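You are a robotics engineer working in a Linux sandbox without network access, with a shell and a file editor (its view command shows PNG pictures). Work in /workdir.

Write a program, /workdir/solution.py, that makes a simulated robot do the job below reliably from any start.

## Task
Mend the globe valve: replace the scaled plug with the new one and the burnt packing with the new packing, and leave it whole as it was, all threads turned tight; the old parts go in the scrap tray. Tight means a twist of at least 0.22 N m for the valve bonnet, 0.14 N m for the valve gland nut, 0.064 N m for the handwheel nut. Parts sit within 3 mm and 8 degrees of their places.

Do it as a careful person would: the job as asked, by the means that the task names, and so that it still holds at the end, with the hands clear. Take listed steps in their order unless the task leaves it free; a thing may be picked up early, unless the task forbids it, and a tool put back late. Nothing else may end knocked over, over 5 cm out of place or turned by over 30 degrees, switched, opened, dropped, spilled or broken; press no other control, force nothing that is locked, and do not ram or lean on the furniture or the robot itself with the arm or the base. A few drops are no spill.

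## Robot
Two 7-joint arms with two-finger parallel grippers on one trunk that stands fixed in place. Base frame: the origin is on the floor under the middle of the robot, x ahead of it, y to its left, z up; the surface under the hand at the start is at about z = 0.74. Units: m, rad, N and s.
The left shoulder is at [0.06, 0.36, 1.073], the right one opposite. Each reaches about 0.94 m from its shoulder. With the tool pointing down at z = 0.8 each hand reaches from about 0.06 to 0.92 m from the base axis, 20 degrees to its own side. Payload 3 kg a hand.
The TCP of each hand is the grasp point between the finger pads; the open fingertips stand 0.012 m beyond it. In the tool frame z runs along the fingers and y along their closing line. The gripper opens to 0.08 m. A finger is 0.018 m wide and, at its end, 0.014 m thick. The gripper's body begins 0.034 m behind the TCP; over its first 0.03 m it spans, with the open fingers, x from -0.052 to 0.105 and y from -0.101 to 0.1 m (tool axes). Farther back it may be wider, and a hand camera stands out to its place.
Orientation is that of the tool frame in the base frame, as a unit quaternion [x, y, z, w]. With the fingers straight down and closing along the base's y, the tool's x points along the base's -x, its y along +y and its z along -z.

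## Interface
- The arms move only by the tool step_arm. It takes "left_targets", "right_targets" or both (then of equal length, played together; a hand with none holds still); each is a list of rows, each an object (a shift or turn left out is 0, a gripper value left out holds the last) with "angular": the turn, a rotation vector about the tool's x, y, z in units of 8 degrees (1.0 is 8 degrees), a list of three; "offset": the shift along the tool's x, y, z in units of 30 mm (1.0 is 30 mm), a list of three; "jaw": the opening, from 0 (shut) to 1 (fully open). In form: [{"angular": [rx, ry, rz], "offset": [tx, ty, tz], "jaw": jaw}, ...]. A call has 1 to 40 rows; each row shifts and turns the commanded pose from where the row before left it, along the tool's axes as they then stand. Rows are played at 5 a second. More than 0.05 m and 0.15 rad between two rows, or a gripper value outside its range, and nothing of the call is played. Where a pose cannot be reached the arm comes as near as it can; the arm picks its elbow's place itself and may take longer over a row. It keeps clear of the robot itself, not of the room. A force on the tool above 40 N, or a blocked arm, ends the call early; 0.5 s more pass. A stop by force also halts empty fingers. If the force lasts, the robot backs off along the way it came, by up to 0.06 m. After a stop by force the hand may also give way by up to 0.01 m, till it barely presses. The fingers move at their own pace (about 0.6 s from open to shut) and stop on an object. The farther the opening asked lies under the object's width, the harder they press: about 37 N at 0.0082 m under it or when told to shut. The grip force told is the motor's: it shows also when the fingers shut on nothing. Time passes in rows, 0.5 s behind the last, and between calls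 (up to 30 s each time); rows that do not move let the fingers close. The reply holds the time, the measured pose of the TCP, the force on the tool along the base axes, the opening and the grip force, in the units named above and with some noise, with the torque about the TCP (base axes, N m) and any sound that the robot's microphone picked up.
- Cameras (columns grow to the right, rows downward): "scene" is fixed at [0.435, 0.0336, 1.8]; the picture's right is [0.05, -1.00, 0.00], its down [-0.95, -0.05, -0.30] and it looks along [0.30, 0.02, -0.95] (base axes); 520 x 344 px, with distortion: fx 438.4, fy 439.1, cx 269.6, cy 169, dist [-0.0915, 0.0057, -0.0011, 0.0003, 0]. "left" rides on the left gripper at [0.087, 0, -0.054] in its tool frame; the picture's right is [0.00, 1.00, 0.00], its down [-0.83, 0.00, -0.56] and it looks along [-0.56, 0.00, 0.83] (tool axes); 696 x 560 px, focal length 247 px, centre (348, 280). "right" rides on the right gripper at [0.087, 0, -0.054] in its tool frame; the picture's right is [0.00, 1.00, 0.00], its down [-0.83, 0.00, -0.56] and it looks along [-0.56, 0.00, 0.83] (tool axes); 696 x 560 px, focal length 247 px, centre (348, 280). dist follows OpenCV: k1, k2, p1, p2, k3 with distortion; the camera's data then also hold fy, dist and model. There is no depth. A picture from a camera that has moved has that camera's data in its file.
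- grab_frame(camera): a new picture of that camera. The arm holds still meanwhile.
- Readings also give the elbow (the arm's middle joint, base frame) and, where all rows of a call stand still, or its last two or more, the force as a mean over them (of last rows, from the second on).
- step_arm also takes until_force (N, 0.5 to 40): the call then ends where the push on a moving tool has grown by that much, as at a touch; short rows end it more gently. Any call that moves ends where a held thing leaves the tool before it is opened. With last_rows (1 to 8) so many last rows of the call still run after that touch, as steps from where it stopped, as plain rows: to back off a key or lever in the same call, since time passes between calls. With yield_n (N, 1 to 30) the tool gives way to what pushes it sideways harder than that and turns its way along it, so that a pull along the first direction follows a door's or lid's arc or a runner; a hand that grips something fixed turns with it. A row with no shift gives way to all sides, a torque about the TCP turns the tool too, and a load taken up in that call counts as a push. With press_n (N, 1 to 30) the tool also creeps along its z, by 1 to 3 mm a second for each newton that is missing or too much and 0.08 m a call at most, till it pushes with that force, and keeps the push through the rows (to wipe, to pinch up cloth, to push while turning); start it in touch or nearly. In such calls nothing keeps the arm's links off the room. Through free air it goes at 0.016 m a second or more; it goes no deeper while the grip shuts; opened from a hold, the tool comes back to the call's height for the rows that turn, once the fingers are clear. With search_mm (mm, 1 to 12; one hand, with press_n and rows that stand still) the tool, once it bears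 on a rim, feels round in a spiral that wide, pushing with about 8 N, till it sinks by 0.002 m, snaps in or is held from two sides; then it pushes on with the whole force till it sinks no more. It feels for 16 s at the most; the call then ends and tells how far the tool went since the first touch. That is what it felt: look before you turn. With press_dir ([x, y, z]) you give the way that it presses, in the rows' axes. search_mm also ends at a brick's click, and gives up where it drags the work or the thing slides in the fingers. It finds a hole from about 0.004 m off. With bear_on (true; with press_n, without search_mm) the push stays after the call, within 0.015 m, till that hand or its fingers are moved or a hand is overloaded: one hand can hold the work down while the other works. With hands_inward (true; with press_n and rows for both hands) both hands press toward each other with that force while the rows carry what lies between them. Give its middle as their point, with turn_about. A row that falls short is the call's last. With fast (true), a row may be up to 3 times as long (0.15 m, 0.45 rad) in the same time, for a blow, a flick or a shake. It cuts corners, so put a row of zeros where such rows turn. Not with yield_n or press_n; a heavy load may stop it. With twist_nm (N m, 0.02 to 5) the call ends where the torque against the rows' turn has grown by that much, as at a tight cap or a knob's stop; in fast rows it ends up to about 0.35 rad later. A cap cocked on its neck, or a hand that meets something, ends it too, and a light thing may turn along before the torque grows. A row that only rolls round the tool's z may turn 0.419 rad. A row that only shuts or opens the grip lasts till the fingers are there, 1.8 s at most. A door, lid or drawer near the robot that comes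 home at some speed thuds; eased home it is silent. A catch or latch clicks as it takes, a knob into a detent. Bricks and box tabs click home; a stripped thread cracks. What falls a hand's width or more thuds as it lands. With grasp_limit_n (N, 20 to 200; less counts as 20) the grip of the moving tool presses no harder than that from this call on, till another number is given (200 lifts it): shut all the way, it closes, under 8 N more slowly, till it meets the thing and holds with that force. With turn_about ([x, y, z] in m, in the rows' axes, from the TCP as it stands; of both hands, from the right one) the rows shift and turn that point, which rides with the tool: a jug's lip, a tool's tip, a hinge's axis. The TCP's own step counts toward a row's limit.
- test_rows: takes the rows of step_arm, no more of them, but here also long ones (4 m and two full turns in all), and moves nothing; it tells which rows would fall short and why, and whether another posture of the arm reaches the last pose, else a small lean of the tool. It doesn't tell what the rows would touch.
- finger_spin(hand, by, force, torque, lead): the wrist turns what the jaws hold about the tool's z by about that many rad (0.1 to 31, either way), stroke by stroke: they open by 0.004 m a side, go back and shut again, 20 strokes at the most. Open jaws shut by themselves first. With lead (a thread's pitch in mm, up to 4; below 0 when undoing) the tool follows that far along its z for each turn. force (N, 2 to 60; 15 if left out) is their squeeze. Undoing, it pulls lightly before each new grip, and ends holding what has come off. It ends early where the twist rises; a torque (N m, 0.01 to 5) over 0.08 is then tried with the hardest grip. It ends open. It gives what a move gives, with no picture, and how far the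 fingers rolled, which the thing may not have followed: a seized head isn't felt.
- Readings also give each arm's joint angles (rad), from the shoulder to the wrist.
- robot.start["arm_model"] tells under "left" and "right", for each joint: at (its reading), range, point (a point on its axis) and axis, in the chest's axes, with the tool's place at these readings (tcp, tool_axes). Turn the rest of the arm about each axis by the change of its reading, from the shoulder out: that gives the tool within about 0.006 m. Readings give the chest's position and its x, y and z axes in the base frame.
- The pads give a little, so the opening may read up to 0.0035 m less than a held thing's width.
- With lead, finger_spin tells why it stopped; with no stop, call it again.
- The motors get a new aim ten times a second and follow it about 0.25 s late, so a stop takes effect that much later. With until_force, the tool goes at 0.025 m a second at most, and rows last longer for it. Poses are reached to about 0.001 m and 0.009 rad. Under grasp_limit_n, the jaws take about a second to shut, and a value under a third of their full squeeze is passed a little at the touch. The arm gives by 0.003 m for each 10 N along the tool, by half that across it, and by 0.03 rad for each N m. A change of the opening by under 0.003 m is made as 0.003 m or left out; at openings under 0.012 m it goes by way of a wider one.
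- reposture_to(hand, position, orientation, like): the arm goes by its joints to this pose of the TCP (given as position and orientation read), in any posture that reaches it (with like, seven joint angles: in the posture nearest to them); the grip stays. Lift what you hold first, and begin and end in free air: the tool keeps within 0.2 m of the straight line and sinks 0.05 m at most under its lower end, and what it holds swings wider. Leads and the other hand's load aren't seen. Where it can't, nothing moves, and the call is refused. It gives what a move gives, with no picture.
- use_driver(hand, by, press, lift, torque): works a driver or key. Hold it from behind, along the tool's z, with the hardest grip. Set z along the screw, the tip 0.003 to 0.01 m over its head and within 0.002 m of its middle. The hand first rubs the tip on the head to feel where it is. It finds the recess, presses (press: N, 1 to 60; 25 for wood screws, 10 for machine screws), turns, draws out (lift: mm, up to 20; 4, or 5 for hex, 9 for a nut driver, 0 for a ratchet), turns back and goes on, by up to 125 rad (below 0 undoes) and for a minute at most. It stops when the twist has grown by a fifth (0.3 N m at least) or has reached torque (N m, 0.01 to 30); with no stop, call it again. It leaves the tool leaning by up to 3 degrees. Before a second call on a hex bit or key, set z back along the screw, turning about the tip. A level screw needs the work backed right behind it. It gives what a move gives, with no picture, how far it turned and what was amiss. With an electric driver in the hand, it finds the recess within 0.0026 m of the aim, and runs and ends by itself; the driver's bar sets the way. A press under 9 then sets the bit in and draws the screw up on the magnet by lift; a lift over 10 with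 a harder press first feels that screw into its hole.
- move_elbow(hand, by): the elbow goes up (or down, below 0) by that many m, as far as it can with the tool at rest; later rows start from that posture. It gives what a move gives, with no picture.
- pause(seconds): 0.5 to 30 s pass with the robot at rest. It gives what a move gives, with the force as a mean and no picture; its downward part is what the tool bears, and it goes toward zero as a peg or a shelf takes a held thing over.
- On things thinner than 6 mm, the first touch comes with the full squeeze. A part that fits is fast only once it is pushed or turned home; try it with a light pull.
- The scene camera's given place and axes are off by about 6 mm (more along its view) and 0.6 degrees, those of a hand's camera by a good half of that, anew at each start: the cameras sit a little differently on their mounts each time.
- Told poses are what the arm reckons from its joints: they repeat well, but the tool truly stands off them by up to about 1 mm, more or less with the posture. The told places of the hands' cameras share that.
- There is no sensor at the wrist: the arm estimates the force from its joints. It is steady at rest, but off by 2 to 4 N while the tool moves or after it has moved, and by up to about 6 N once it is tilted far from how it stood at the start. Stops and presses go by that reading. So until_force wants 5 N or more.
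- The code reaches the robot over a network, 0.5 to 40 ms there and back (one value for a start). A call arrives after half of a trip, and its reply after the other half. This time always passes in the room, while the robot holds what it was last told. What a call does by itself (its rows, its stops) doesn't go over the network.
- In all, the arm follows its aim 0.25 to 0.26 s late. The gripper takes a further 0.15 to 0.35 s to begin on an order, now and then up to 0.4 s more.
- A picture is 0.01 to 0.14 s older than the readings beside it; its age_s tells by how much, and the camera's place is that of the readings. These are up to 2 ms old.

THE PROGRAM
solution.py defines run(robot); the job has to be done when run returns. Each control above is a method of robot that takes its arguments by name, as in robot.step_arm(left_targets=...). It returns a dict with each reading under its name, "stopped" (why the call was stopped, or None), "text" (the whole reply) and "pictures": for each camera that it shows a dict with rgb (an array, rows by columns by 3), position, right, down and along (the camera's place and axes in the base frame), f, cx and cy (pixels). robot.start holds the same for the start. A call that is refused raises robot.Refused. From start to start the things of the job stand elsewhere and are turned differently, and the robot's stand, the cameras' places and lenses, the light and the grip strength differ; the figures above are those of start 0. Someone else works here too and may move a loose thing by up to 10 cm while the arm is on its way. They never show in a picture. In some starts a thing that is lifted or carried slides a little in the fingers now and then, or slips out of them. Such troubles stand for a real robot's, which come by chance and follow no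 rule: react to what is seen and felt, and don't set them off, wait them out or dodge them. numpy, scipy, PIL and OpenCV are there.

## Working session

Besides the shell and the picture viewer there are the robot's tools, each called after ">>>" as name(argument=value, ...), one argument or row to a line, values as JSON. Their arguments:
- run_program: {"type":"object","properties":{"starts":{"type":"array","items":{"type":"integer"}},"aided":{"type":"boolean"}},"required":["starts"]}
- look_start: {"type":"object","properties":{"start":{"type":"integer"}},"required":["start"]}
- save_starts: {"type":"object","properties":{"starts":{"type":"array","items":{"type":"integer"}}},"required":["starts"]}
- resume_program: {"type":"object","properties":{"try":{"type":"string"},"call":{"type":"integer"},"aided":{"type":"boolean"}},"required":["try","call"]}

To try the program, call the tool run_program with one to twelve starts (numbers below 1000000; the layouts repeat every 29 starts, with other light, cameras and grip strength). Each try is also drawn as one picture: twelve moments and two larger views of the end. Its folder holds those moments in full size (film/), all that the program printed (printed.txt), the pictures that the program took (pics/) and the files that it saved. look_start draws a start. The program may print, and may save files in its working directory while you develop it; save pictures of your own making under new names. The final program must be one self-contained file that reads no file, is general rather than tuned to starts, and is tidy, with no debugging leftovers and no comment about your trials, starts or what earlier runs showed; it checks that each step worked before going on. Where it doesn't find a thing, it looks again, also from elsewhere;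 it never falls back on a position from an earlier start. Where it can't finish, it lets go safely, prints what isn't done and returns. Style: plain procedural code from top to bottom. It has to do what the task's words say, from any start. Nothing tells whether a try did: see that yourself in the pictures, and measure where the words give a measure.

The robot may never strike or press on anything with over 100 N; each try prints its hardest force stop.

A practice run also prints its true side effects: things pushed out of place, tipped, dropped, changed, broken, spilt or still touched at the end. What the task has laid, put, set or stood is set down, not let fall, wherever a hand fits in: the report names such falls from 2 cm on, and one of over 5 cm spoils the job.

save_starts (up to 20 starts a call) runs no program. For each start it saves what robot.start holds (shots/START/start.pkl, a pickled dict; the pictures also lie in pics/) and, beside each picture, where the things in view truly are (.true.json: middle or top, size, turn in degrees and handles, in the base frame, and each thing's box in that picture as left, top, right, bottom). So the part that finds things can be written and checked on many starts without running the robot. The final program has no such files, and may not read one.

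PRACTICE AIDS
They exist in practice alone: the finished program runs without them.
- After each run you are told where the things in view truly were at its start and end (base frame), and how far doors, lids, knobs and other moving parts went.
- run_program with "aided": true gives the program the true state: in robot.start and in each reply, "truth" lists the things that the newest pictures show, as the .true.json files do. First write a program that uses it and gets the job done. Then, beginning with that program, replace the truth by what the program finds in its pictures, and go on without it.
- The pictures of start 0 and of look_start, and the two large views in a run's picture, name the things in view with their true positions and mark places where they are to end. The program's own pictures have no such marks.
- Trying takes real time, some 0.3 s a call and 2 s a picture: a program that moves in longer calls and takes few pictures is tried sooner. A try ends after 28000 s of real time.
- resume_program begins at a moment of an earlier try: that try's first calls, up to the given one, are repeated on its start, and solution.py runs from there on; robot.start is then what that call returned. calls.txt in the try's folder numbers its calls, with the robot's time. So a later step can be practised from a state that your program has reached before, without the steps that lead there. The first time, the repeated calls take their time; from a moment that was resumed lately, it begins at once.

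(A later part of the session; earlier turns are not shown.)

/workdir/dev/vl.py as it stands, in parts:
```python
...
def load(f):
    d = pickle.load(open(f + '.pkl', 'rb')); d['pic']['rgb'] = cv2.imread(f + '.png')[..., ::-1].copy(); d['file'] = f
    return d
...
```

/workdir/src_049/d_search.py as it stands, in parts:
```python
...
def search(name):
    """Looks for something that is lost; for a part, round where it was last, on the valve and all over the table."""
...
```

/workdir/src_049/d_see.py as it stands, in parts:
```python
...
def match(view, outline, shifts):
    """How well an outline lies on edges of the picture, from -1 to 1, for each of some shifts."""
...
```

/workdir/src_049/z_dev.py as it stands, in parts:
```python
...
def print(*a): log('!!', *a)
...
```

>>> run_program(
  starts=[1012,1013,1014,1015,1016,1017,1018],
  aided=false,
)

```text
start 1012: the program ran to its end; ended at 1771 s after 1603 calls; force stops 0; side effects: none; picture: runs/052_start1012/film.png
truly, at the start (base frame, m): new plug middle [0.763, 0.191, 0.765], turned -47.0 degrees; new packing middle [0.546, -0.04, 0.745], turned -50.0 degrees; valve spindle middle [0.635, -0.07, 0.87], turned -90.0 degrees; red handwheel middle [0.635, -0.07, 0.9], turned -90.0 degrees; wheel washer middle [0.635, -0.07, 0.907], turned -90.0 degrees; valve bonnet middle [0.635, -0.07, 0.836], turned -90.0 degrees; valve gland nut middle [0.635, -0.07, 0.868], turned -90.0 degrees; handwheel nut middle [0.635, -0.07, 0.916], turned -90.0 degrees; globe scrap top [0.602, -0.317, 0.744], turned -108.0 degrees; scrap tray middle [0.602, -0.317, 0.751], turned -108.0 degrees; globe valve body middle [0.635, -0.07, 0.781], turned -90.0 degrees; valve spares board middle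 [0.622, 0.166, 0.75], turned -99.0 degrees
truly, at the end (base frame, m): new packing middle [0.633, -0.07, 0.872], turned 18.0 degrees; valve spindle middle [0.633, -0.07, 0.87], turned -81.0 degrees; gland follower middle [0.633, -0.07, 0.882], turned -91.0 degrees; red handwheel middle [0.504, -0.19, 0.745], turned -95.0 degrees; wheel washer middle [0.465, -0.04, 0.742], turned -82.0 degrees; valve bonnet middle [0.634, -0.07, 0.842], turned 2.0 degrees; valve gland nut middle [0.195, 0.058, 0.06], turned 96.0 degrees; handwheel nut middle [0.504, -0.111, 0.746], turned 121.0 degrees; scaled plug middle [0.598, -0.337, 0.769], turned -115.0 degrees; burnt packing middle [0.61, -0.298, 0.749], turned 29.0 degrees; globe scrap top [0.602, -0.317, 0.744], turned -108.0 degrees; yellow duster middle [0.418, -0.795, 0.759], its own corners [[0.521, -0.875, 0.756], [0.454, -0.777, 0.743], [0.415, -0.639, 0.741], [0.335, -0.884, 0.741]], 35% lying open
Setback while trying to tighten the gland nut and, through it, the bonnet: the gland slipped in the fingers.
Setback while trying to tighten the gland nut and, through it, the bonnet: the gland has moved.
Setback while trying to tighten the gland nut and, through it, the bonnet: the gland is not where it was.
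Setback while trying to tighten the gland nut and, through it, the bonnet: the gland is not where it was.
Setback while trying to tighten the gland nut and, through it, the bonnet: the gland has moved.
Setback while trying to tighten the gland nut and, through it, the bonnet: the gland is not where it was.
Setback while trying to tighten the gland nut and, through it, the bonnet: the gland is not where it was.
Setback while trying to tighten the gland nut and, through it, the bonnet: the gland is not where it was.
Setback while trying to tighten the gland nut and, through it, the bonnet: the gland is not where it was.
Setback while trying to tighten the gland nut and, through it, the bonnet: the gland is not where it was.
Setback while trying to tighten the gland nut and, through it, the bonnet: the gland is not where it was.
Setback while trying to tighten the gland nut and, through it, the bonnet: the gland is not where it was.
Not done: tighten the gland nut and, through it, the bonnet; fit the handwheel; fit the washer; tighten the handwheel nut; turn the handwheel to where it stood; have both old parts in the tray.

start 1013: the program ran to its end; ended at 1396 s after 820 calls; force stops 0; side effects: none; picture: runs/052_start1013/film.png
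truly, at the start (base frame, m): new plug middle [0.642, 0.289, 0.774], turned -141.0 degrees; new packing middle [0.741, 0.401, 0.754], turned 47.0 degrees; valve spindle middle [0.685, 0.03, 0.87], turned -90.0 degrees; red handwheel middle [0.685, 0.03, 0.9], turned -90.0 degrees; wheel washer middle [0.685, 0.03, 0.907], turned -90.0 degrees; valve bonnet middle [0.685, 0.03, 0.836], turned -90.0 degrees; valve gland nut middle [0.685, 0.03, 0.868], turned -90.0 degrees; handwheel nut middle [0.685, 0.03, 0.916], turned -90.0 degrees; globe scrap top [0.689, -0.211, 0.744], turned -93.0 degrees; scrap tray middle [0.689, -0.211, 0.751], turned -93.0 degrees; globe valve body middle [0.685, 0.03, 0.781], turned -90.0 degrees; valve spares board middle [0.688, 0.305, 0.75], turned -60.0 degrees
truly, at the end (base frame, m): valve spindle middle [0.685, 0.031, 0.87], turned -93.0 degrees; red handwheel middle [0.685, 0.031, 0.9], turned -91.0 degrees; wheel washer middle [0.684, 0.031, 0.907], turned -89.0 degrees; valve bonnet middle [0.685, 0.031, 0.836], turned 1.0 degrees; valve gland nut middle [0.685, 0.031, 0.868], turned 85.0 degrees; handwheel nut middle [0.685, 0.031, 0.916], turned 160.0 degrees; scaled plug middle [0.689, -0.229, 0.769], turned -110.0 degrees; burnt packing middle [0.69, -0.19, 0.749], turned 35.0 degrees; globe scrap top [0.689, -0.211, 0.744], turned -93.0 degrees; yellow duster middle [0.468, -0.695, 0.759], its own corners [[0.572, -0.774, 0.756], [0.505, -0.677, 0.743], [0.465, -0.539, 0.741], [0.385, -0.783, 0.741]], 35% lying open
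Setback while trying to fit the new plug: the new plug slipped in the fingers.
The valve is mended.

start 1014: the program ran to its end; ended at 983 s after 640 calls; force stops 0; side effects: none; picture: runs/052_start1014/film.png
truly, at the start (base frame, m): new plug middle [0.702, 0.151, 0.774], turned 86.0 degrees; new packing middle [0.791, 0.328, 0.745], turned 147.0 degrees; red handwheel middle [0.635, -0.02, 0.9], turned -90.0 degrees; wheel washer middle [0.635, -0.02, 0.907], turned -90.0 degrees; valve bonnet middle [0.635, -0.02, 0.836], turned -90.0 degrees; valve gland nut middle [0.635, -0.02, 0.868], turned -90.0 degrees; handwheel nut middle [0.635, -0.02, 0.916], turned -90.0 degrees; globe scrap top [0.657, -0.271, 0.744], turned -111.0 degrees; scrap tray middle [0.657, -0.271, 0.751], turned -111.0 degrees; globe valve body middle [0.635, -0.02, 0.781], turned -90.0 degrees; valve spares board middle [0.637, 0.224, 0.75], turned -90.0 degrees
truly, at the end (base frame, m): valve spindle middle [0.633, -0.02, 0.87], turned -91.0 degrees; red handwheel middle [0.632, -0.019, 0.9], turned -90.0 degrees; wheel washer middle [0.632, -0.02, 0.907], turned -89.0 degrees; valve bonnet middle [0.633, -0.02, 0.836], turned -8.0 degrees; valve gland nut middle [0.633, -0.02, 0.868], turned 139.0 degrees; handwheel nut middle [0.633, -0.02, 0.916], turned 159.0 degrees; scaled plug middle [0.65, -0.289, 0.769], turned -113.0 degrees; burnt packing middle [0.665, -0.251, 0.749], turned -3.0 degrees; globe scrap top [0.657, -0.271, 0.744], turned -111.0 degrees; yellow duster middle [0.418, -0.745, 0.759], its own corners [[0.521, -0.825, 0.756], [0.454, -0.727, 0.743], [0.415, -0.589, 0.741], [0.335, -0.834, 0.741]], 35% lying open
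The valve is mended.

start 1015: the program ran to its end; ended at 1248 s after 829 calls; force stops 0; side effects: none; picture: runs/052_start1015/film.png
truly, at the start (base frame, m): new plug middle [0.866, 0.223, 0.765], turned -129.0 degrees; new packing middle [0.867, 0.365, 0.745], turned -106.0 degrees; red handwheel middle [0.735, 0.03, 0.9], turned -90.0 degrees; wheel washer middle [0.735, 0.03, 0.907], turned -90.0 degrees; valve bonnet middle [0.735, 0.03, 0.836], turned -90.0 degrees; valve gland nut middle [0.735, 0.03, 0.868], turned -90.0 degrees; handwheel nut middle [0.735, 0.03, 0.916], turned -90.0 degrees; globe scrap top [0.708, -0.192, 0.744], turned -68.0 degrees; scrap tray middle [0.708, -0.192, 0.751], turned -68.0 degrees; valve spares board middle [0.724, 0.303, 0.75], turned -81.0 degrees
truly, at the end (base frame, m): valve spindle middle [0.734, 0.031, 0.87], turned -89.0 degrees; red handwheel middle [0.734, 0.031, 0.9], turned -89.0 degrees; wheel washer middle [0.734, 0.03, 0.907], turned -94.0 degrees; valve bonnet middle [0.733, 0.03, 0.836], turned -16.0 degrees; valve gland nut middle [0.733, 0.03, 0.868], turned 122.0 degrees; handwheel nut middle [0.734, 0.031, 0.916], turned 162.0 degrees; scaled plug middle [0.716, -0.21, 0.769], turned -111.0 degrees; burnt packing middle [0.7, -0.172, 0.749], turned -100.0 degrees; globe scrap top [0.709, -0.192, 0.744], turned -68.0 degrees; yellow duster middle [0.518, -0.695, 0.759], its own corners [[0.621, -0.775, 0.756], [0.554, -0.677, 0.743], [0.515, -0.539, 0.741], [0.435, -0.784, 0.741]], 35% lying open
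Setback while trying to fit the new plug: the new plug slipped in the fingers.
The valve is mended.

start 1016: the program ran to its end; ended at 965 s after 629 calls; force stops 0; side effects: none; picture: runs/052_start1016/film.png
truly, at the start (base frame, m): new plug middle [0.574, 0.22, 0.774], turned 75.0 degrees; new packing middle [0.648, 0.367, 0.745], turned 31.0 degrees; red handwheel middle [0.635, -0.02, 0.9], turned -90.0 degrees; wheel washer middle [0.635, -0.02, 0.907], turned -90.0 degrees; valve bonnet middle [0.635, -0.02, 0.836], turned -90.0 degrees; valve gland nut middle [0.635, -0.02, 0.868], turned -90.0 degrees; handwheel nut middle [0.635, -0.02, 0.916], turned -90.0 degrees; globe scrap top [0.661, -0.273, 0.744], turned -114.0 degrees
truly, at the end (base frame, m): valve spindle middle [0.634, -0.019, 0.87], turned -91.0 degrees; red handwheel middle [0.634, -0.019, 0.9], turned -91.0 degrees; wheel washer middle [0.634, -0.019, 0.907], turned -6.0 degrees; valve bonnet middle [0.634, -0.019, 0.836], turned -6.0 degrees; valve gland nut middle [0.634, -0.019, 0.868], turned 93.0 degrees; handwheel nut middle [0.634, -0.019, 0.916], turned -45.0 degrees; scaled plug middle [0.657, -0.291, 0.769], turned -116.0 degrees; burnt packing middle [0.669, -0.255, 0.749], turned -7.0 degrees; globe scrap top [0.661, -0.273, 0.744], turned -114.0 degrees; yellow duster middle [0.418, -0.745, 0.759], its own corners [[0.522, -0.824, 0.756], [0.455, -0.727, 0.743], [0.415, -0.589, 0.741], [0.335, -0.833, 0.741]], 35% lying open
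The valve is mended.

start 1017: the program ran to its end; ended at 1001 s after 652 calls; force stops 0; side effects: none; picture: runs/052_start1017/film.png
truly, at the start (base frame, m): new plug middle [0.761, 0.09, 0.765], turned -78.0 degrees; new packing middle [0.726, 0.356, 0.754], turned 167.0 degrees; valve spindle middle [0.635, 0.03, 0.87], turned -90.0 degrees; red handwheel middle [0.635, 0.03, 0.9], turned -90.0 degrees; wheel washer middle [0.635, 0.03, 0.907], turned -90.0 degrees; valve bonnet middle [0.635, 0.03, 0.836], turned -90.0 degrees; valve gland nut middle [0.635, 0.03, 0.868], turned -90.0 degrees; handwheel nut middle [0.635, 0.03, 0.916], turned -90.0 degrees; globe scrap top [0.659, -0.198, 0.744], turned -100.0 degrees; scrap tray middle [0.659, -0.198, 0.751], turned -100.0 degrees; globe valve body middle [0.635, 0.03, 0.781], turned -90.0 degrees; globe valve leaflet middle [0.895, 0.031, 0.873], turned -87.0 degrees; valve spares board middle [0.644, 0.311, 0.75], turned -74.0 degrees
truly, at the end (base frame, m): valve spindle middle [0.633, 0.03, 0.87], turned -92.0 degrees; red handwheel middle [0.633, 0.03, 0.9], turned -90.0 degrees; wheel washer middle [0.633, 0.031, 0.907], turned -88.0 degrees; valve bonnet middle [0.633, 0.03, 0.836], turned 5.0 degrees; valve gland nut middle [0.633, 0.03, 0.868], turned 86.0 degrees; handwheel nut middle [0.633, 0.03, 0.916], turned 162.0 degrees; scaled plug middle [0.655, -0.218, 0.769], turned -112.0 degrees; burnt packing middle [0.661, -0.178, 0.749], turned 16.0 degrees; globe scrap top [0.659, -0.198, 0.744], turned -100.0 degrees; yellow duster middle [0.418, -0.695, 0.759], its own corners [[0.522, -0.774, 0.756], [0.455, -0.677, 0.743], [0.415, -0.539, 0.741],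 [0.335, -0.783, 0.741]], 35% lying open
Setback while trying to tighten the gland nut and, through it, the bonnet: the gland has moved.
The valve is mended.

start 1018: the program ran to its end; ended at 1284 s after 834 calls; force stops 0; side effects: none; picture: runs/052_start1018/film.png
truly, at the start (base frame, m): new plug middle [0.679, 0.36, 0.774], turned 155.0 degrees; new packing middle [0.909, 0.369, 0.745], turned 25.0 degrees; red handwheel middle [0.735, 0.08, 0.9], turned -90.0 degrees; wheel washer middle [0.735, 0.08, 0.907], turned -90.0 degrees; valve bonnet middle [0.735, 0.08, 0.836], turned -90.0 degrees; valve gland nut middle [0.735, 0.08, 0.868], turned -90.0 degrees; handwheel nut middle [0.735, 0.08, 0.916], turned -90.0 degrees; globe scrap top [0.745, -0.167, 0.744], turned -54.0 degrees; scrap tray middle [0.745, -0.167, 0.751], turned -54.0 degrees
truly, at the end (base frame, m): valve spindle middle [0.731, 0.082, 0.87], turned -88.0 degrees; red handwheel middle [0.731, 0.081, 0.9], turned -88.0 degrees; wheel washer middle [0.731, 0.082, 0.907], turned -94.0 degrees; valve bonnet middle [0.731, 0.082, 0.836], turned -164.0 degrees; valve gland nut middle [0.731, 0.082, 0.868], turned 97.0 degrees; handwheel nut middle [0.731, 0.082, 0.916], turned -74.0 degrees; scaled plug middle [0.756, -0.183, 0.769], turned -74.0 degrees; burnt packing middle [0.732, -0.152, 0.749], turned 66.0 degrees; globe scrap top [0.745, -0.167, 0.744], turned -54.0 degrees; yellow duster middle [0.518, -0.645, 0.759], its own corners [[0.621, -0.725, 0.756], [0.554, -0.627, 0.743], [0.515, -0.489, 0.741], [0.435, -0.734, 0.741]], 35% lying open
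Setback while trying to undo the bonnet: the bonnet does not come off its thread.
The valve is mended.
```

```bash
cd /workdir && ls runs/052_start1012/pics | grep png | sed 's/.png//' | tr '\n' ' ' | cut -c1-2600; echo; cat runs/052_start1012/pics/$(ls runs/052_start1012/pics | grep json | sed -n 60p); echo; cat runs/052_start1012/printed.txt | head -5
```

```text
000_left 000_right 000_scene 003_left 005_left 012_right 014_right 022_left 027_left 031_left 036_left 044_right 048_right 058_left 069_right 080_left 089_right 1000_left 1004_left 1011_right 1015_right 1020_right 1026_right 1032_right 1038_right 1045_right 1051_right 1057_right 1061_right 1066_right 1092_left 1096_left 1100_left 1104_left 1111_right 1115_right 1120_right 1127_right 1133_right 1139_right 1145_right 1152_right 1158_right 1164_right 1168_right 1172_right 1200_left 1207_left 1214_left 1218_left 1225_right 1229_right 1234_right 1240_right 1246_right 1253_right 1260_right 1266_right 1270_right 1274_right 1300_left 1304_left 1308_left 1312_left 1319_right 1323_right 1328_right 1335_right 1341_right 134_right 1350_left 1357_left 1364_left 1368_left 1375_right 1379_right 1384_right 1390_right 1396_right 1402_right 1409_right 1416_right 1422_right 1426_right 1430_right 144_right 1459_left 1463_left 1467_left 1471_left 1478_right 1482_right 1487_right 1498_left 1510_right 1518_left 1522_left 1526_left 1530_left 1537_right 1541_right 1546_right 154_right 1552_right 1558_right 1564_right 1570_right 1577_right 1584_right 1590_right 1594_right 1598_right 1624_left 1628_left 1632_left 1636_left 163_right 1643_right 1647_right 1652_right 1658_right 1665_right 174_right 180_right 187_right 198_right 204_right 230_right 239_right 246_right 252_right 263_right 269_right 325_right 334_right 343_right 349_right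 355_right 366_right 372_right 382_right 391_right 401_left 412_left 424_right 431_right 441_right 448_right 454_right 466_right 473_right 480_right 491_right 498_right 505_right 519_left 528_right 532_right 536_right 563_left 567_left 572_left 576_left 583_right 587_right 592_right 598_right 604_right 614_left 621_left 628_left 632_left 639_right 643_right 648_right 654_right 661_right 667_right 674_right 681_right 687_right 693_right 697_right 702_right 728_left 732_left 736_left 740_left 748_right 752_right 757_right 763_right 773_left 781_left 785_left 789_left 794_left 801_right 805_right 810_right 816_right 822_right 828_right 835_right 841_right 848_right 852_right 856_right 882_left 886_left 890_left 895_left 902_right 906_right 911_right 917_right 923_right 930_right 937_right 943_right 950_right 954_right 958_right 985_left 992_left 

{"position": [0.5567, -0.1107, 1.0191], "right": [-0.4515, 0.8923, 0.0032], "down": [0.7402, 0.3725, 0.5599], "along": [0.4984, 0.2551, -0.8285], "f": 247.2, "cx": 348.0, "cy": 280.0, "age_s": 0.037}
Setback while trying to tighten the gland nut and, through it, the bonnet: the gland slipped in the fingers.
Setback while trying to tighten the gland nut and, through it, the bonnet: the gland has moved.
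Setback while trying to tighten the gland nut and, through it, the bonnet: the gland is not where it was.
Setback while trying to tighten the gland nut and, through it, the bonnet: the gland is not where it was.
Setback while trying to tighten the gland nut and, through it, the bonnet: the gland has moved.
```

View /workdir/runs/052_start1012/film.png

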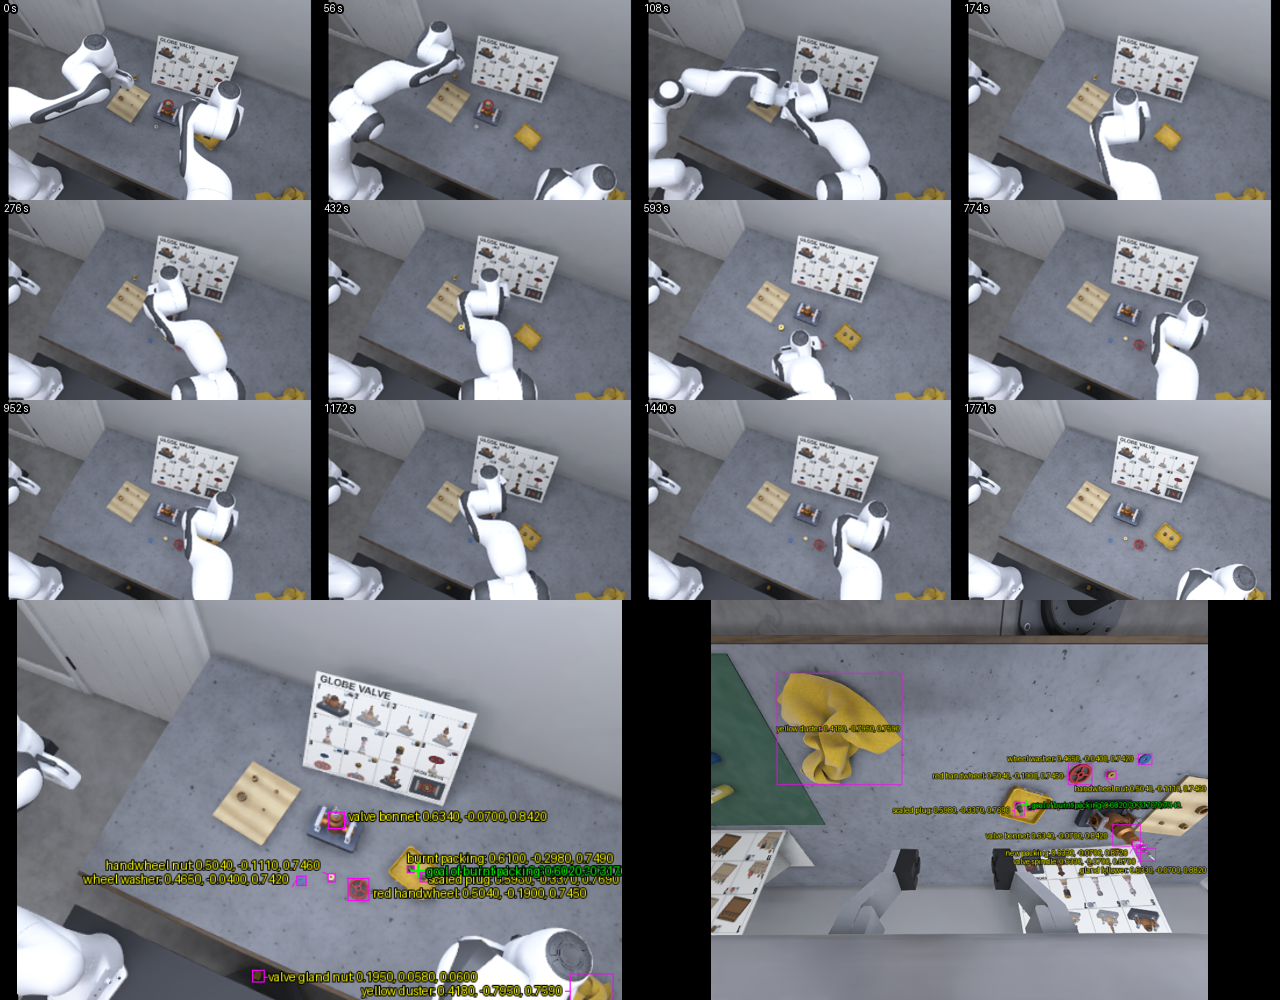

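```bash
cd /workdir && sed -n '500,535p' runs/052_start1012/calls.txt | tr '\n' ';'; cat > dev/mont.py <<'E'
import sys,glob,cv2,numpy as np,json
d=sys.argv[1]; ims=[]
for n in sys.argv[2:]:
    f=glob.glob(f'/workdir/runs/{d}/pics/{int(n):03d}_*.png')[0]
    im=cv2.resize(cv2.imread(f),(464,373),interpolation=cv2.INTER_AREA)
    j=json.load(open(f[:-4]+'.json'))
    cv2.putText(im,n+' '+str(np.round(j['position'],2).tolist()),(5,20),0,0.6,(0,255,255),2); ims.append(im)
while len(ims)%3: ims.append(ims[0]*0)
cv2.imwrite('/tmp/mont.png',np.vstack([np.hstack(ims[i:i+3]) for i in range(0,len(ims),3)]))
E
python dev/mont.py 052_start1012 505 519 528 532 536 563 576 583 604
```

```text
500 672.9 s step_arm;501 675.0 s step_arm;502 676.1 s step_arm;503 677.9 s step_arm;504 679.4 s step_arm;505 680.5 s step_arm;506 682.0 s step_arm;507 683.5 s step_arm;508 684.5 s step_arm;509 685.2 s step_arm;510 685.2 s test_rows;511 687.5 s step_arm;512 687.6 s test_rows;513 689.3 s step_arm;514 690.3 s pause;515 690.3 s grab_frame;516 690.4 s test_rows;517 691.7 s step_arm;518 692.7 s pause;519 692.7 s grab_frame;520 692.8 s test_rows;521 694.1 s step_arm;522 695.1 s pause;523 695.2 s grab_frame;524 695.2 s test_rows;525 697.3 s step_arm;526 698.3 s pause;527 698.4 s grab_frame;528 699.3 s step_arm;529 699.3 s test_rows;530 701.6 s step_arm;531 701.6 s test_rows;532 703.9 s step_arm;533 704.9 s pause;534 704.9 s grab_frame;535 705.0 s test_rows;
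```

View /tmp/mont.png

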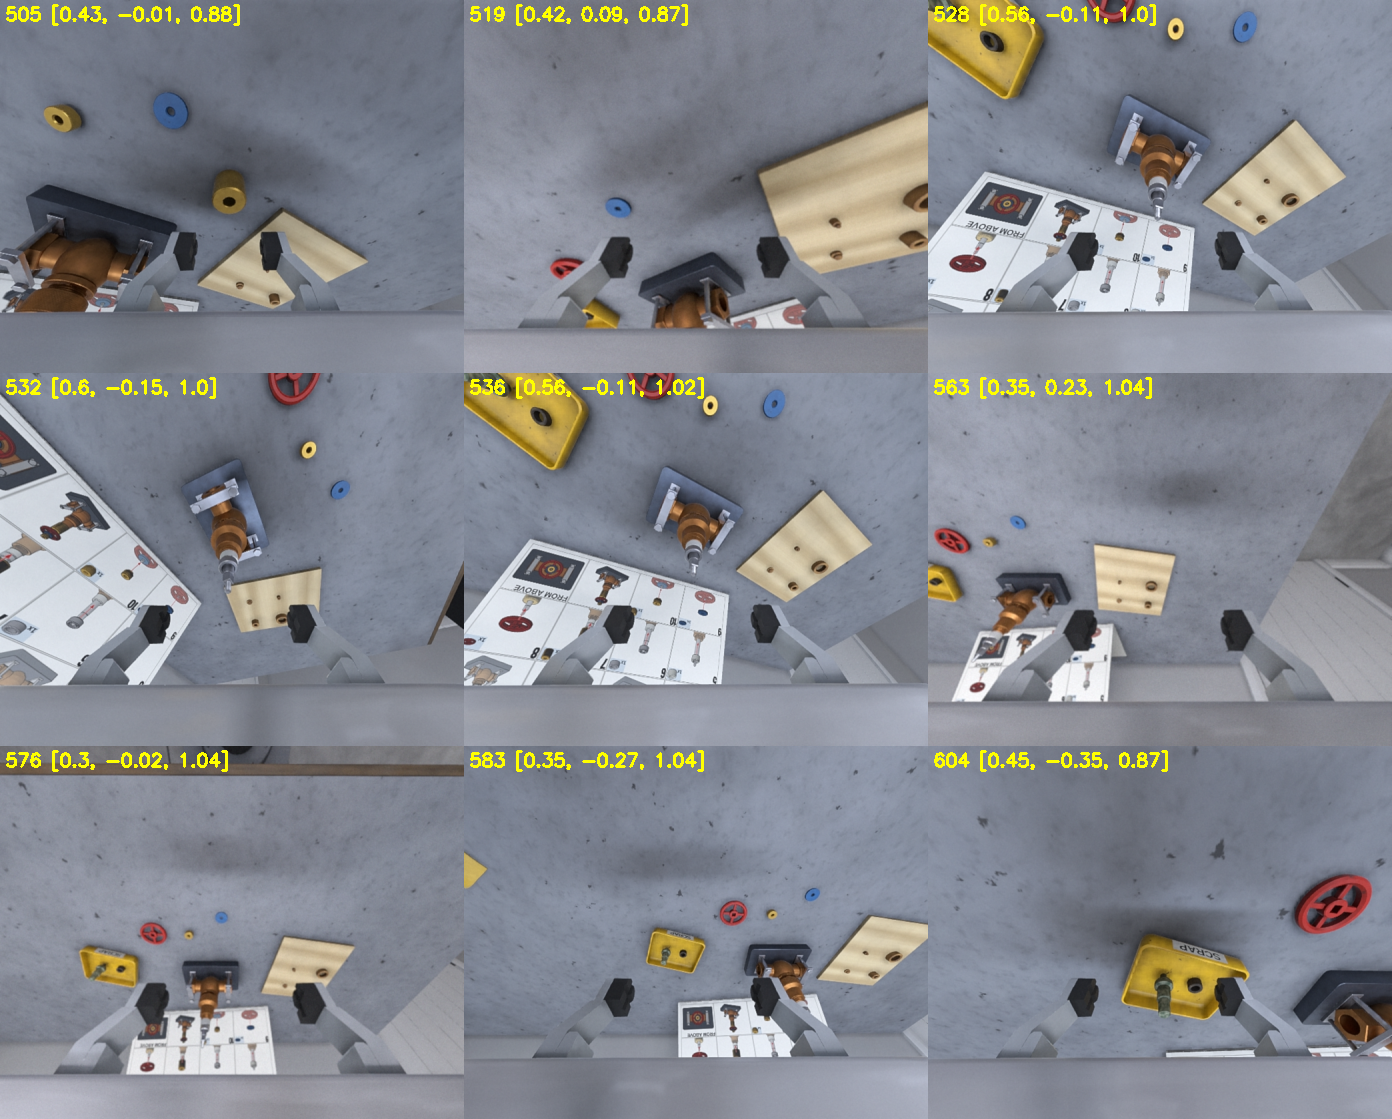

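```bash
cd /workdir && sed -n '452,480p' runs/052_start1012/calls.txt | tr '\n' ';'; echo; echo; cat > dev/slips.py <<'E'
import glob,re,sys
for d in sorted(sum((glob.glob('/workdir/runs/'+r+'_*') for r in sys.argv[1:]),[])):
    L=open(d+'/log.txt').read().split('\n')
    for i,l in enumerate(L):
        if l.startswith('!!') and 'slipped in the fingers' in l:
            calls=[x for x in L[max(0,i-25):i] if re.search(r'#\d+ \[',x)]
            def s(x):
                m=re.search(r'\[(\d+)\] (\w) (\w+) n=(\d+).*p=\[(.*?)\].* w=([\d.]+)',x); p=[float(v) for v in m[5].split()]
                return f"t{m[1]} n{m[4]} ({p[0]:.2f},{p[1]:.2f},{p[2]:.3f}) w{float(m[6])*1000:.1f}"
            print(d[-11:], re.search(r'the (.*) slipped',l.split(':')[-1])[1], '|', ' > '.join(s(x) for x in calls[-3:]))
E
python dev/slips.py 035 036 037 038 039 040 042 047 2>&1 | cut -c1-200 | tail -60
```

```text
452 616.9 s grab_frame;453 620.4 s test_rows;454 620.4 s test_rows;455 622.2 s step_arm;456 624.1 s step_arm;457 625.1 s pause;458 625.2 s grab_frame;459 626.0 s step_arm;460 628.0 s step_arm;461 629.1 s step_arm;462 629.8 s step_arm;463 631.1 s step_arm;464 632.2 s step_arm;465 633.2 s step_arm;466 633.2 s test_rows;467 635.7 s step_arm;468 635.8 s test_rows;469 638.1 s step_arm;470 640.0 s step_arm;471 641.0 s pause;472 641.0 s grab_frame;473 643.8 s step_arm;474 644.7 s step_arm;475 644.7 s test_rows;476 647.2 s step_arm;477 647.3 s test_rows;478 649.6 s step_arm;479 650.3 s step_arm;480 651.3 s pause;

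040_start50 follower | t681 n1 (0.50,-0.27,0.783) w16.7 > t682 n5 (0.50,-0.27,0.970) w16.7 > t686 n10 (0.63,-0.12,0.970) w0.0
040_start50 follower | t824 n1 (0.50,-0.27,0.783) w16.9 > t825 n5 (0.50,-0.27,0.970) w16.9 > t826 n5 (0.58,-0.18,0.970) w0.0
040_start50 gland | t886 n1 (0.45,-0.13,0.803) w29.5 > t887 n4 (0.45,-0.13,0.970) w29.5 > t890 n9 (0.60,-0.12,0.973) w0.0
040_start51 gland | t271 n18 (0.63,-0.07,0.957) w0.0 > t274 n21 (0.64,-0.07,0.928) w0.0 > t275 n1 (0.64,-0.07,0.928) w42.8
040_start51 follower | t324 n13 (0.64,-0.07,0.923) w3.2 > t325 n13 (0.64,-0.07,0.923) w3.2 > t326 n1 (0.64,-0.07,0.923) w30.2
040_start51 old packing | t474 n17 (0.64,-0.07,0.941) w0.0 > t476 n20 (0.64,-0.07,0.928) w0.0 > t477 n1 (0.64,-0.07,0.928) w31.0
040_start51 spindle | t518 n1 (0.63,-0.07,0.969) w9.7 > t520 n6 (0.41,-0.13,0.970) w9.7 > t522 n8 (0.42,-0.13,0.836) w3.2
040_start52 nut | t145 n2 (0.68,0.03,0.939) w15.8 > t146 n1 (0.69,0.03,0.970) w15.8 > t150 n18 (0.51,-0.19,0.970) w0.0
040_start52 wheel | t196 n6 (0.68,0.03,0.936) w53.5 > t198 n1 (0.68,0.03,0.970) w53.5 > t201 n8 (0.59,-0.05,0.970) w0.0
040_start52 old packing | t470 n1 (0.69,0.03,0.883) w16.5 > t473 n12 (0.68,0.03,0.941) w16.5 > t476 n11 (0.64,-0.19,0.969) w0.0
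040_start52 spindle | t584 n1 (0.47,0.06,0.834) w9.9 > t585 n3 (0.47,0.06,0.970) w9.9 > t588 n10 (0.68,0.03,0.970) w0.0
040_start52 new packing | t866 n1 (0.79,0.14,0.752) w16.8 > t866 n1 (0.79,0.14,0.782) w16.8 > t869 n10 (0.79,0.14,0.973) w0.0
040_start52 washer | t1153 n3 (0.68,0.03,0.970) w24.4 > t1154 n1 (0.68,0.03,0.953) w24.4 > t1157 n6 (0.68,0.03,0.934) w0.0
040_start53 nut | t157 n2 (0.73,0.03,0.939) w15.8 > t158 n1 (0.73,0.03,0.969) w15.8 > t162 n18 (0.57,-0.19,0.970) w0.0
040_start53 gland | t280 n1 (0.73,0.03,0.894) w29.5 > t283 n13 (0.74,0.03,0.956) w29.5 > t289 n16 (0.53,-0.02,0.970) w0.0
040_start53 follower | t307 n15 (0.74,0.03,0.932) w0.0 > t308 n16 (0.74,0.03,0.928) w0.0 > t310 n1 (0.74,0.03,0.928) w31.0
040_start53 old plug | t524 n9 (0.74,0.03,0.877) w11.2 > t525 n3 (0.74,0.03,0.969) w11.2 > t528 n9 (0.70,-0.14,0.970) w0.0
040_start53 spindle | t664 n3 (0.51,0.02,0.970) w9.7 > t665 n6 (0.74,0.03,0.970) w9.7 > t668 n6 (0.74,0.03,0.948) w0.0
040_start53 new packing | t692 n1 (0.59,0.02,0.784) w16.6 > t694 n5 (0.59,0.03,0.971) w16.6 > t697 n9 (0.74,0.03,0.970) w0.0
040_start53 gland | t890 n1 (0.58,-0.02,0.760) w29.9 > t891 n1 (0.58,-0.02,0.789) w29.9 > t895 n9 (0.58,-0.02,0.970) w0.0
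040_start53 gland | t912 n1 (0.61,-0.02,0.787) w29.5 > t915 n5 (0.60,-0.02,0.970) w29.2 > t918 n13 (0.56,0.01,0.970) w0.0
040_start54 washer | t190 n1 (0.63,-0.07,0.970) w24.3 > t191 n4 (0.50,-0.01,0.970) w24.3 > t194 n9 (0.50,-0.01,0.810) w0.0
040_start54 old packing | t431 n1 (0.63,-0.07,0.883) w16.6 > t434 n12 (0.63,-0.07,0.940) w16.6 > t437 n11 (0.62,-0.30,0.970) w0.0
040_start54 new packing | t607 n1 (0.69,0.10,0.792) w16.6 > t609 n4 (0.69,0.10,0.970) w16.6 > t612 n10 (0.63,-0.07,0.970) w0.0
040_start55 nut | t163 n10 (0.39,0.51,1.102) w79.7 > t166 n5 (0.51,-0.11,0.970) w16.1 > t169 n10 (0.51,-0.11,0.772) w0.0
040_start55 washer | t186 n1 (0.63,-0.07,0.917) w24.5 > t188 n4 (0.63,-0.07,0.934) w24.5 > t191 n6 (0.63,-0.07,0.969) w0.0
040_start55 gland | t297 n14 (0.64,-0.07,0.938) w0.0 > t298 n15 (0.64,-0.07,0.928) w0.0 > t300 n1 (0.64,-0.07,0.928) w43.1
040_start55 old packing | t483 n6 (0.57,-0.32,0.971) w16.4 > t485 n3 (0.61,-0.30,0.970) w16.4 > t488 n9 (0.61,-0.30,0.818) w0.0
040_start55 old plug | t530 n14 (0.64,-0.07,0.877) w0.0 > t532 n14 (0.64,-0.07,0.851) w0.0 > t534 n1 (0.63,-0.07,0.851) w25.1
040_start55 gland | t708 n1 (0.46,0.06,0.803) w28.8 > t709 n4 (0.46,0.06,0.970) w28.8 > t712 n10 (0.63,-0.07,0.974) w0.0
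040_start55 wheel | t1036 n1 (0.50,-0.19,0.783) w54.2 > t1037 n5 (0.50,-0.19,0.970) w54.2 > t1040 n9 (0.63,-0.07,0.970) w0.0
040_start56 nut | t145 n2 (0.69,0.03,0.938) w16.6 > t145 n1 (0.69,0.03,0.970) w16.6 > t148 n10 (0.62,-0.05,0.970) w0.0
040_start56 wheel | t200 n6 (0.69,0.03,0.936) w53.6 > t202 n1 (0.69,0.03,0.970) w53.6 > t205 n9 (0.56,-0.08,0.970) w0.0
040_start56 old packing | t422 n11 (0.69,0.03,0.912) w5.8 > t423 n10 (0.69,0.03,0.912) w5.8 > t424 n1 (0.69,0.03,0.912) w30.8
040_start56 spindle | t461 n10 (0.68,0.03,0.936) w9.8 > t464 n1 (0.68,0.03,0.969) w9.8 > t466 n8 (0.62,-0.07,0.970) w0.0
040_start56 spindle | t684 n7 (0.54,0.02,0.762) w23.6 > t685 n1 (0.54,0.02,0.762) w8.0 > t686 n1 (0.54,0.02,0.792) w0.0
040_start56 spindle | t751 n7 (0.54,0.02,0.762) w24.0 > t752 n1 (0.54,0.02,0.762) w8.2 > t753 n1 (0.54,0.02,0.793) w0.0
040_start57 nut | t152 n2 (0.63,-0.02,0.939) w16.0 > t153 n1 (0.63,-0.02,0.970) w16.0 > t156 n12 (0.54,-0.14,0.970) w0.0
040_start57 old packing | t429 n1 (0.63,-0.02,0.884) w16.6 > t432 n12 (0.63,-0.02,0.941) w16.6 > t435 n11 (0.63,-0.28,0.970) w0.0
040_start57 spindle | t483 n10 (0.63,-0.02,0.935) w9.8 > t486 n1 (0.63,-0.02,0.970) w9.8 > t489 n11 (0.41,-0.09,0.970) w0.0
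040_start57 gland | t688 n4 (0.49,-0.13,0.970) w29.5 > t690 n4 (0.63,-0.02,0.974) w29.5 > t694 n8 (0.63,-0.02,0.974) w0.0
040_start57 wheel | t1495 n1 (0.50,0.05,0.783) w53.2 > t1497 n5 (0.51,0.05,0.971) w53.2 > t1500 n9 (0.63,-0.02,0.970) w0.0
040_start57 washer | t2018 n5 (0.50,-0.04,0.970) w24.1 > t2019 n3 (0.63,-0.02,0.970) w24.1 > t2021 n6 (0.63,-0.02,0.953) w0.0
040_start57 nut | t2045 n1 (0.57,-0.11,0.783) w16.0 > t2047 n5 (0.57,-0.11,0.970) w16.0 > t2049 n8 (0.49,-0.21,0.970) w0.0
040_start58 gland | t271 n13 (0.73,0.03,0.933) w0.0 > t272 n13 (0.74,0.03,0.928) w0.0 > t273 n1 (0.73,0.03,0.927) w43.0
040_start58 old packing | t430 n6 (0.68,-0.20,0.971) w16.6 > t432 n4 (0.70,-0.17,0.971) w16.6 > t435 n10 (0.70,-0.17,0.781) w0.0
040_start58 spindle | t453 n10 (0.73,0.03,0.936) w9.9 > t455 n1 (0.73,0.03,0.968) w9.9 > t458 n11 (0.53,-0.13,0.970) w0.0
040_start58 new plug | t573 n1 (0.86,0.22,0.814) w13.7 > t576 n4 (0.86,0.22,0.969) w13.7 > t578 n9 (0.53,0.14,0.969) w0.0
040_start58 new plug | t605 n1 (0.51,0.13,0.786) w13.3 > t608 n5 (0.51,0.13,0.970) w13.3 > t613 n17 (0.51,0.13,0.970) w0.0
042_start60 follower | t291 n6 (0.42,0.08,0.970) w16.4 > t292 n5 (0.42,0.08,0.775) w16.4 > t294 n13 (0.42,0.08,0.764) w0.0
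042_start72 washer | t177 n4 (0.63,0.08,0.926) w2.9 > t178 n3 (0.63,0.08,0.925) w3.2 > t179 n1 (0.63,0.08,0.925) w38.2
042_start73 wheel | t205 n6 (0.63,-0.02,0.936) w53.3 > t208 n1 (0.63,-0.02,0.970) w54.0 > t208 n4 (0.62,-0.01,0.971) w31.0
042_start73 spindle | t575 n7 (0.49,-0.21,0.806) w22.3 > t576 n1 (0.49,-0.21,0.806) w9.4 > t577 n1 (0.49,-0.21,0.835) w4.0
042_start76 new plug | t495 n4 (0.83,0.31,0.969) w11.0 > t497 n7 (0.63,0.07,0.969) w11.0 > t498 n4 (0.63,0.07,0.853) w0.0
042_start76 wheel | t884 n1 (0.66,-0.17,0.753) w54.6 > t885 n1 (0.66,-0.17,0.782) w54.6 > t886 n5 (0.66,-0.17,0.971) w41.1
047_start83 new plug | t546 n7 (0.40,0.05,0.787) w25.2 > t547 n1 (0.40,0.05,0.787) w11.2 > t547 n1 (0.40,0.05,0.817) w1.7
047_start84 gland | t281 n1 (0.63,-0.07,0.894) w28.8 > t284 n13 (0.63,-0.07,0.957) w28.8 > t288 n10 (0.48,0.04,0.971) w0.0
047_start84 spindle | t561 n7 (0.40,0.03,0.805) w22.7 > t562 n1 (0.40,0.03,0.805) w9.4 > t563 n1 (0.40,0.03,0.835) w3.8
047_start87 wheel | t207 n1 (0.73,0.03,0.971) w53.4 > t209 n4 (0.60,0.09,0.969) w53.4 > t210 n5 (0.60,0.09,0.770) w18.6
047_start88 wheel | t201 n6 (0.63,-0.02,0.930) w43.3 > t202 n8 (0.64,-0.02,0.928) w0.0 > t204 n1 (0.64,-0.02,0.928) w67.6
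```

```bash
cd /workdir && cat > dev/slides.py <<'E'
import glob,re,sys,collections
out=collections.defaultdict(list)
for d in sorted(sum((glob.glob('/workdir/runs/'+r+'_*') for r in sys.argv[1:]),[])):
    L=open(d+'/log.txt').read().split('\n')
    for i,l in enumerate(L):
        m=re.match(r'@g (.*?) \[.*err=\[(.*?)\]',l)
        if m:
            e=[float(v) for v in m[2].split()]
            if abs(e[2])>2.0: out[m[1]].append((d[-2:],e[2]))
for k,v in out.items(): print(k,v)
E
python dev/slides.py 039 040 042 047 | cut -c1-500; ls runs | cut -c1-3 | uniq -c | tail -22 | tr '\n' ' '
```

```text
spindle [('47', 5.1), ('47', 2.4), ('47', 3.7), ('47', 3.1), ('47', 4.0), ('47', 4.3), ('47', 10.4), ('47', 13.7), ('47', 26.6), ('52', 3.7), ('52', 14.4), ('54', 46.9)]
old plug [('49', -2.8), ('55', -2.8)]
follower [('50', -2.4)]
old packing [('84', 2.3)]
nut [('87', 2.3), ('88', 2.1)]
      2 030       6 031       6 035      12 036      12 037      12 038      10 039      12 040      12 041      12 042       1 043       1 044       1 045       1 046      12 047       1 048       1 049      12 050       1 051       7 052 
```

```bash
cd /workdir && python - <<'E'
import re
L=[l.split() for l in open('runs/052_start1018/calls.txt')]
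run=0
for l in L:
    if l[3]=='grab_frame':
        if run>14: print('call',l[0],'t',l[1],'calls since last picture',run)
        run=0
    else: run+=1
E
cat > dev/shift.py <<'E'
import glob,pickle,sys,re,numpy as np
for d in sorted(sum((glob.glob('/workdir/runs/'+r+'_*') for r in sys.argv[1:]),[])):
    lg=open(d+'/log.txt').read()
    steps=[(int(a),int(b)) for a,b in re.findall(r'=== step (\d+) .* call=(\d+)',lg)]
    out=[];last=None
    for f in sorted(glob.glob(d+'/p*.pkl')):
        n=int(f[-8:-4]); k=pickle.load(open(f,'rb'))['known']
        if 'globe valve body' not in k: continue
        p=np.round(1000*np.array(k['globe valve body']['centre'][:2])).astype(int)
        if last is None: p0=p
        elif (p!=last).any(): out.append(f"s{max(s for s,c in steps if c<n)}:{p[0]-p0[0]},{p[1]-p0[1]}")
        last=p
    print(d[-7:],p0,' '.join(out))
E
python dev/shift.py 042 047 | cut -c1-220
```

```text
call 163 t 224.9 calls since last picture 34
call 246 t 342.0 calls since last picture 21
call 391 t 598.9 calls since last picture 104
call 412 t 624.5 calls since last picture 20
call 705 t 1067.2 calls since last picture 32
call 827 t 1277.2 calls since last picture 37
start60 [635  30] s18:-1,0
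start63 [635  30] s8:1,1
start71 [635 -20] s8:-1,1
start72 [635  80] s15:0,1
start73 [635 -20] s8:-2,0 s15:-2,-1
start74 [635  80] s8:-1,0 s18:0,0
start75 [ 685 -120] s8:1,1 s15:1,0
start76 [785 -70] s8:-1,0
start77 [635 -70] s8:-2,1 s15:-2,0
start78 [685  30] s8:1,2 s15:2,2 s18:1,3
start79 [ 635 -120] s8:-3,0
start80 [635 -70] s8:0,1
start81 [685  30] s8:0,1
start82 [735  30] s8:-2,0 s11:-1,0 s12:-2,0 s18:-1,0
start83 [635 -70] s8:-1,0 s15:-1,1
start84 [635 -70] s5:-1,0 s8:-2,0 s15:-4,-1
start85 [685  30] s8:-1,0
start86 [635 -20] s5:-1,0 s8:-3,0
start87 [735  30] s8:-1,0
start88 [635 -20] s8:0,1
start90 [735  80] s8:-2,1
start91 [685  30] s8:-1,0 s18:0,0
start93 [635  30] s8:0,1
start94 [635 -20] s8:-1,0 s12:0,0
```

```bash
cd /workdir && cat > dev/strokes.py <<'E'
import glob,re,sys
for d in sorted(sum((glob.glob('/workdir/runs/'+r+'_*') for r in sys.argv[1:]),[])):
    lg=open(d+'/log.txt').read()
    s=lg[lg.index('=== step 7 '):lg.index('=== step 8 ')]
    s=s[s.index('> unscrew '):]
    c=re.findall(r'\] (\w) step n=(\d+) .*yaw=(-?\d+) t=(\d+) d=\[(.*?)\] F=\[(.*?)\] Mz=(\S+) w=(\S+)',s)
    yaws=[int(x[2]) for x in c[:3]]
    st=sum(1 for a,b in zip(c,c[1:]) if int(b[2])-int(a[2])>20)
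    span=abs(yaws[1]-yaws[0])
    F=max(max(abs(float(v)) for v in x[5].split(',')[:2]) for x in c)
    print(d[-7:],c[0][0],'span',span,'strokes',st,'turns %.1f'%(st*span/360),'maxF',F,'w',c[0][7])
E
python dev/strokes.py 042 047; sed -n '287,392p' runs/052_start1018/calls.txt | awk '{printf "%s ", $2}'
```

```text
start60 r span 110 strokes 14 turns 4.3 maxF 7.0 w 0.0282
start63 r span 110 strokes 14 turns 4.3 maxF 7.0 w 0.0281
start71 r span 110 strokes 14 turns 4.3 maxF 6.2 w 0.0285
start72 r span 110 strokes 14 turns 4.3 maxF 8.4 w 0.0279
start73 r span 110 strokes 14 turns 4.3 maxF 8.0 w 0.0284
start74 r span 110 strokes 14 turns 4.3 maxF 6.2 w 0.0278
start75 r span 110 strokes 14 turns 4.3 maxF 9.4 w 0.0282
start76 r span 99 strokes 16 turns 4.4 maxF 10.3 w 0.0282
start77 r span 110 strokes 14 turns 4.3 maxF 7.0 w 0.0283
start78 r span 110 strokes 16 turns 4.9 maxF 7.9 w 0.0283
start79 r span 110 strokes 14 turns 4.3 maxF 8.3 w 0.0285
start80 r span 110 strokes 14 turns 4.3 maxF 5.9 w 0.0284
start81 r span 110 strokes 14 turns 4.3 maxF 9.5 w 0.0284
start82 r span 98 strokes 16 turns 4.4 maxF 5.2 w 0.0277
start83 r span 110 strokes 14 turns 4.3 maxF 6.4 w 0.0286
start84 r span 110 strokes 14 turns 4.3 maxF 8.8 w 0.0284
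start85 r span 110 strokes 14 turns 4.3 maxF 6.8 w 0.0283
start86 r span 110 strokes 14 turns 4.3 maxF 6.5 w 0.0283
start87 r span 98 strokes 16 turns 4.4 maxF 7.7 w 0.0278
start88 r span 110 strokes 14 turns 4.3 maxF 7.4 w 0.0283
start90 l span 110 strokes 18 turns 5.5 maxF 12.9 w 0.0281
start91 r span 110 strokes 14 turns 4.3 maxF 7.6 w 0.0285
start93 r span 110 strokes 14 turns 4.3 maxF 5.1 w 0.0282
start94 r span 110 strokes 14 turns 4.3 maxF 7.2 w 0.0283
380.6 380.6 383.6 384.6 385.4 386.5 388.1 392.0 395.9 398.1 402.3 404.4 408.4 410.6 414.1 416.3 420.1 422.2 425.8 427.9 431.5 433.6 437.4 439.6 443.6 445.7 449.3 451.4 455.2 457.3 458.7 459.4 463.2 465.3 466.6 467.4 471.1 473.3 474.6 475.4 479.6 481.7 483.0 483.8 487.5 489.7 491.0 491.7 495.3 497.6 498.9 499.6 503.4 505.5 506.9 507.6 511.2 513.3 514.6 515.4 519.1 521.3 522.6 523.4 527.1 529.3 530.6 531.3 534.9 537.1 538.4 539.1 542.9 545.0 546.4 547.1 550.7 553.0 554.4 555.1 559.3 561.4 562.8 563.5 567.3 569.4 570.7 571.5 575.0 577.2 578.5 579.2 582.8 585.1 586.4 587.1 590.8 591.9 592.8 594.1 594.2 597.1 597.8 598.9 598.9 599.0 
```

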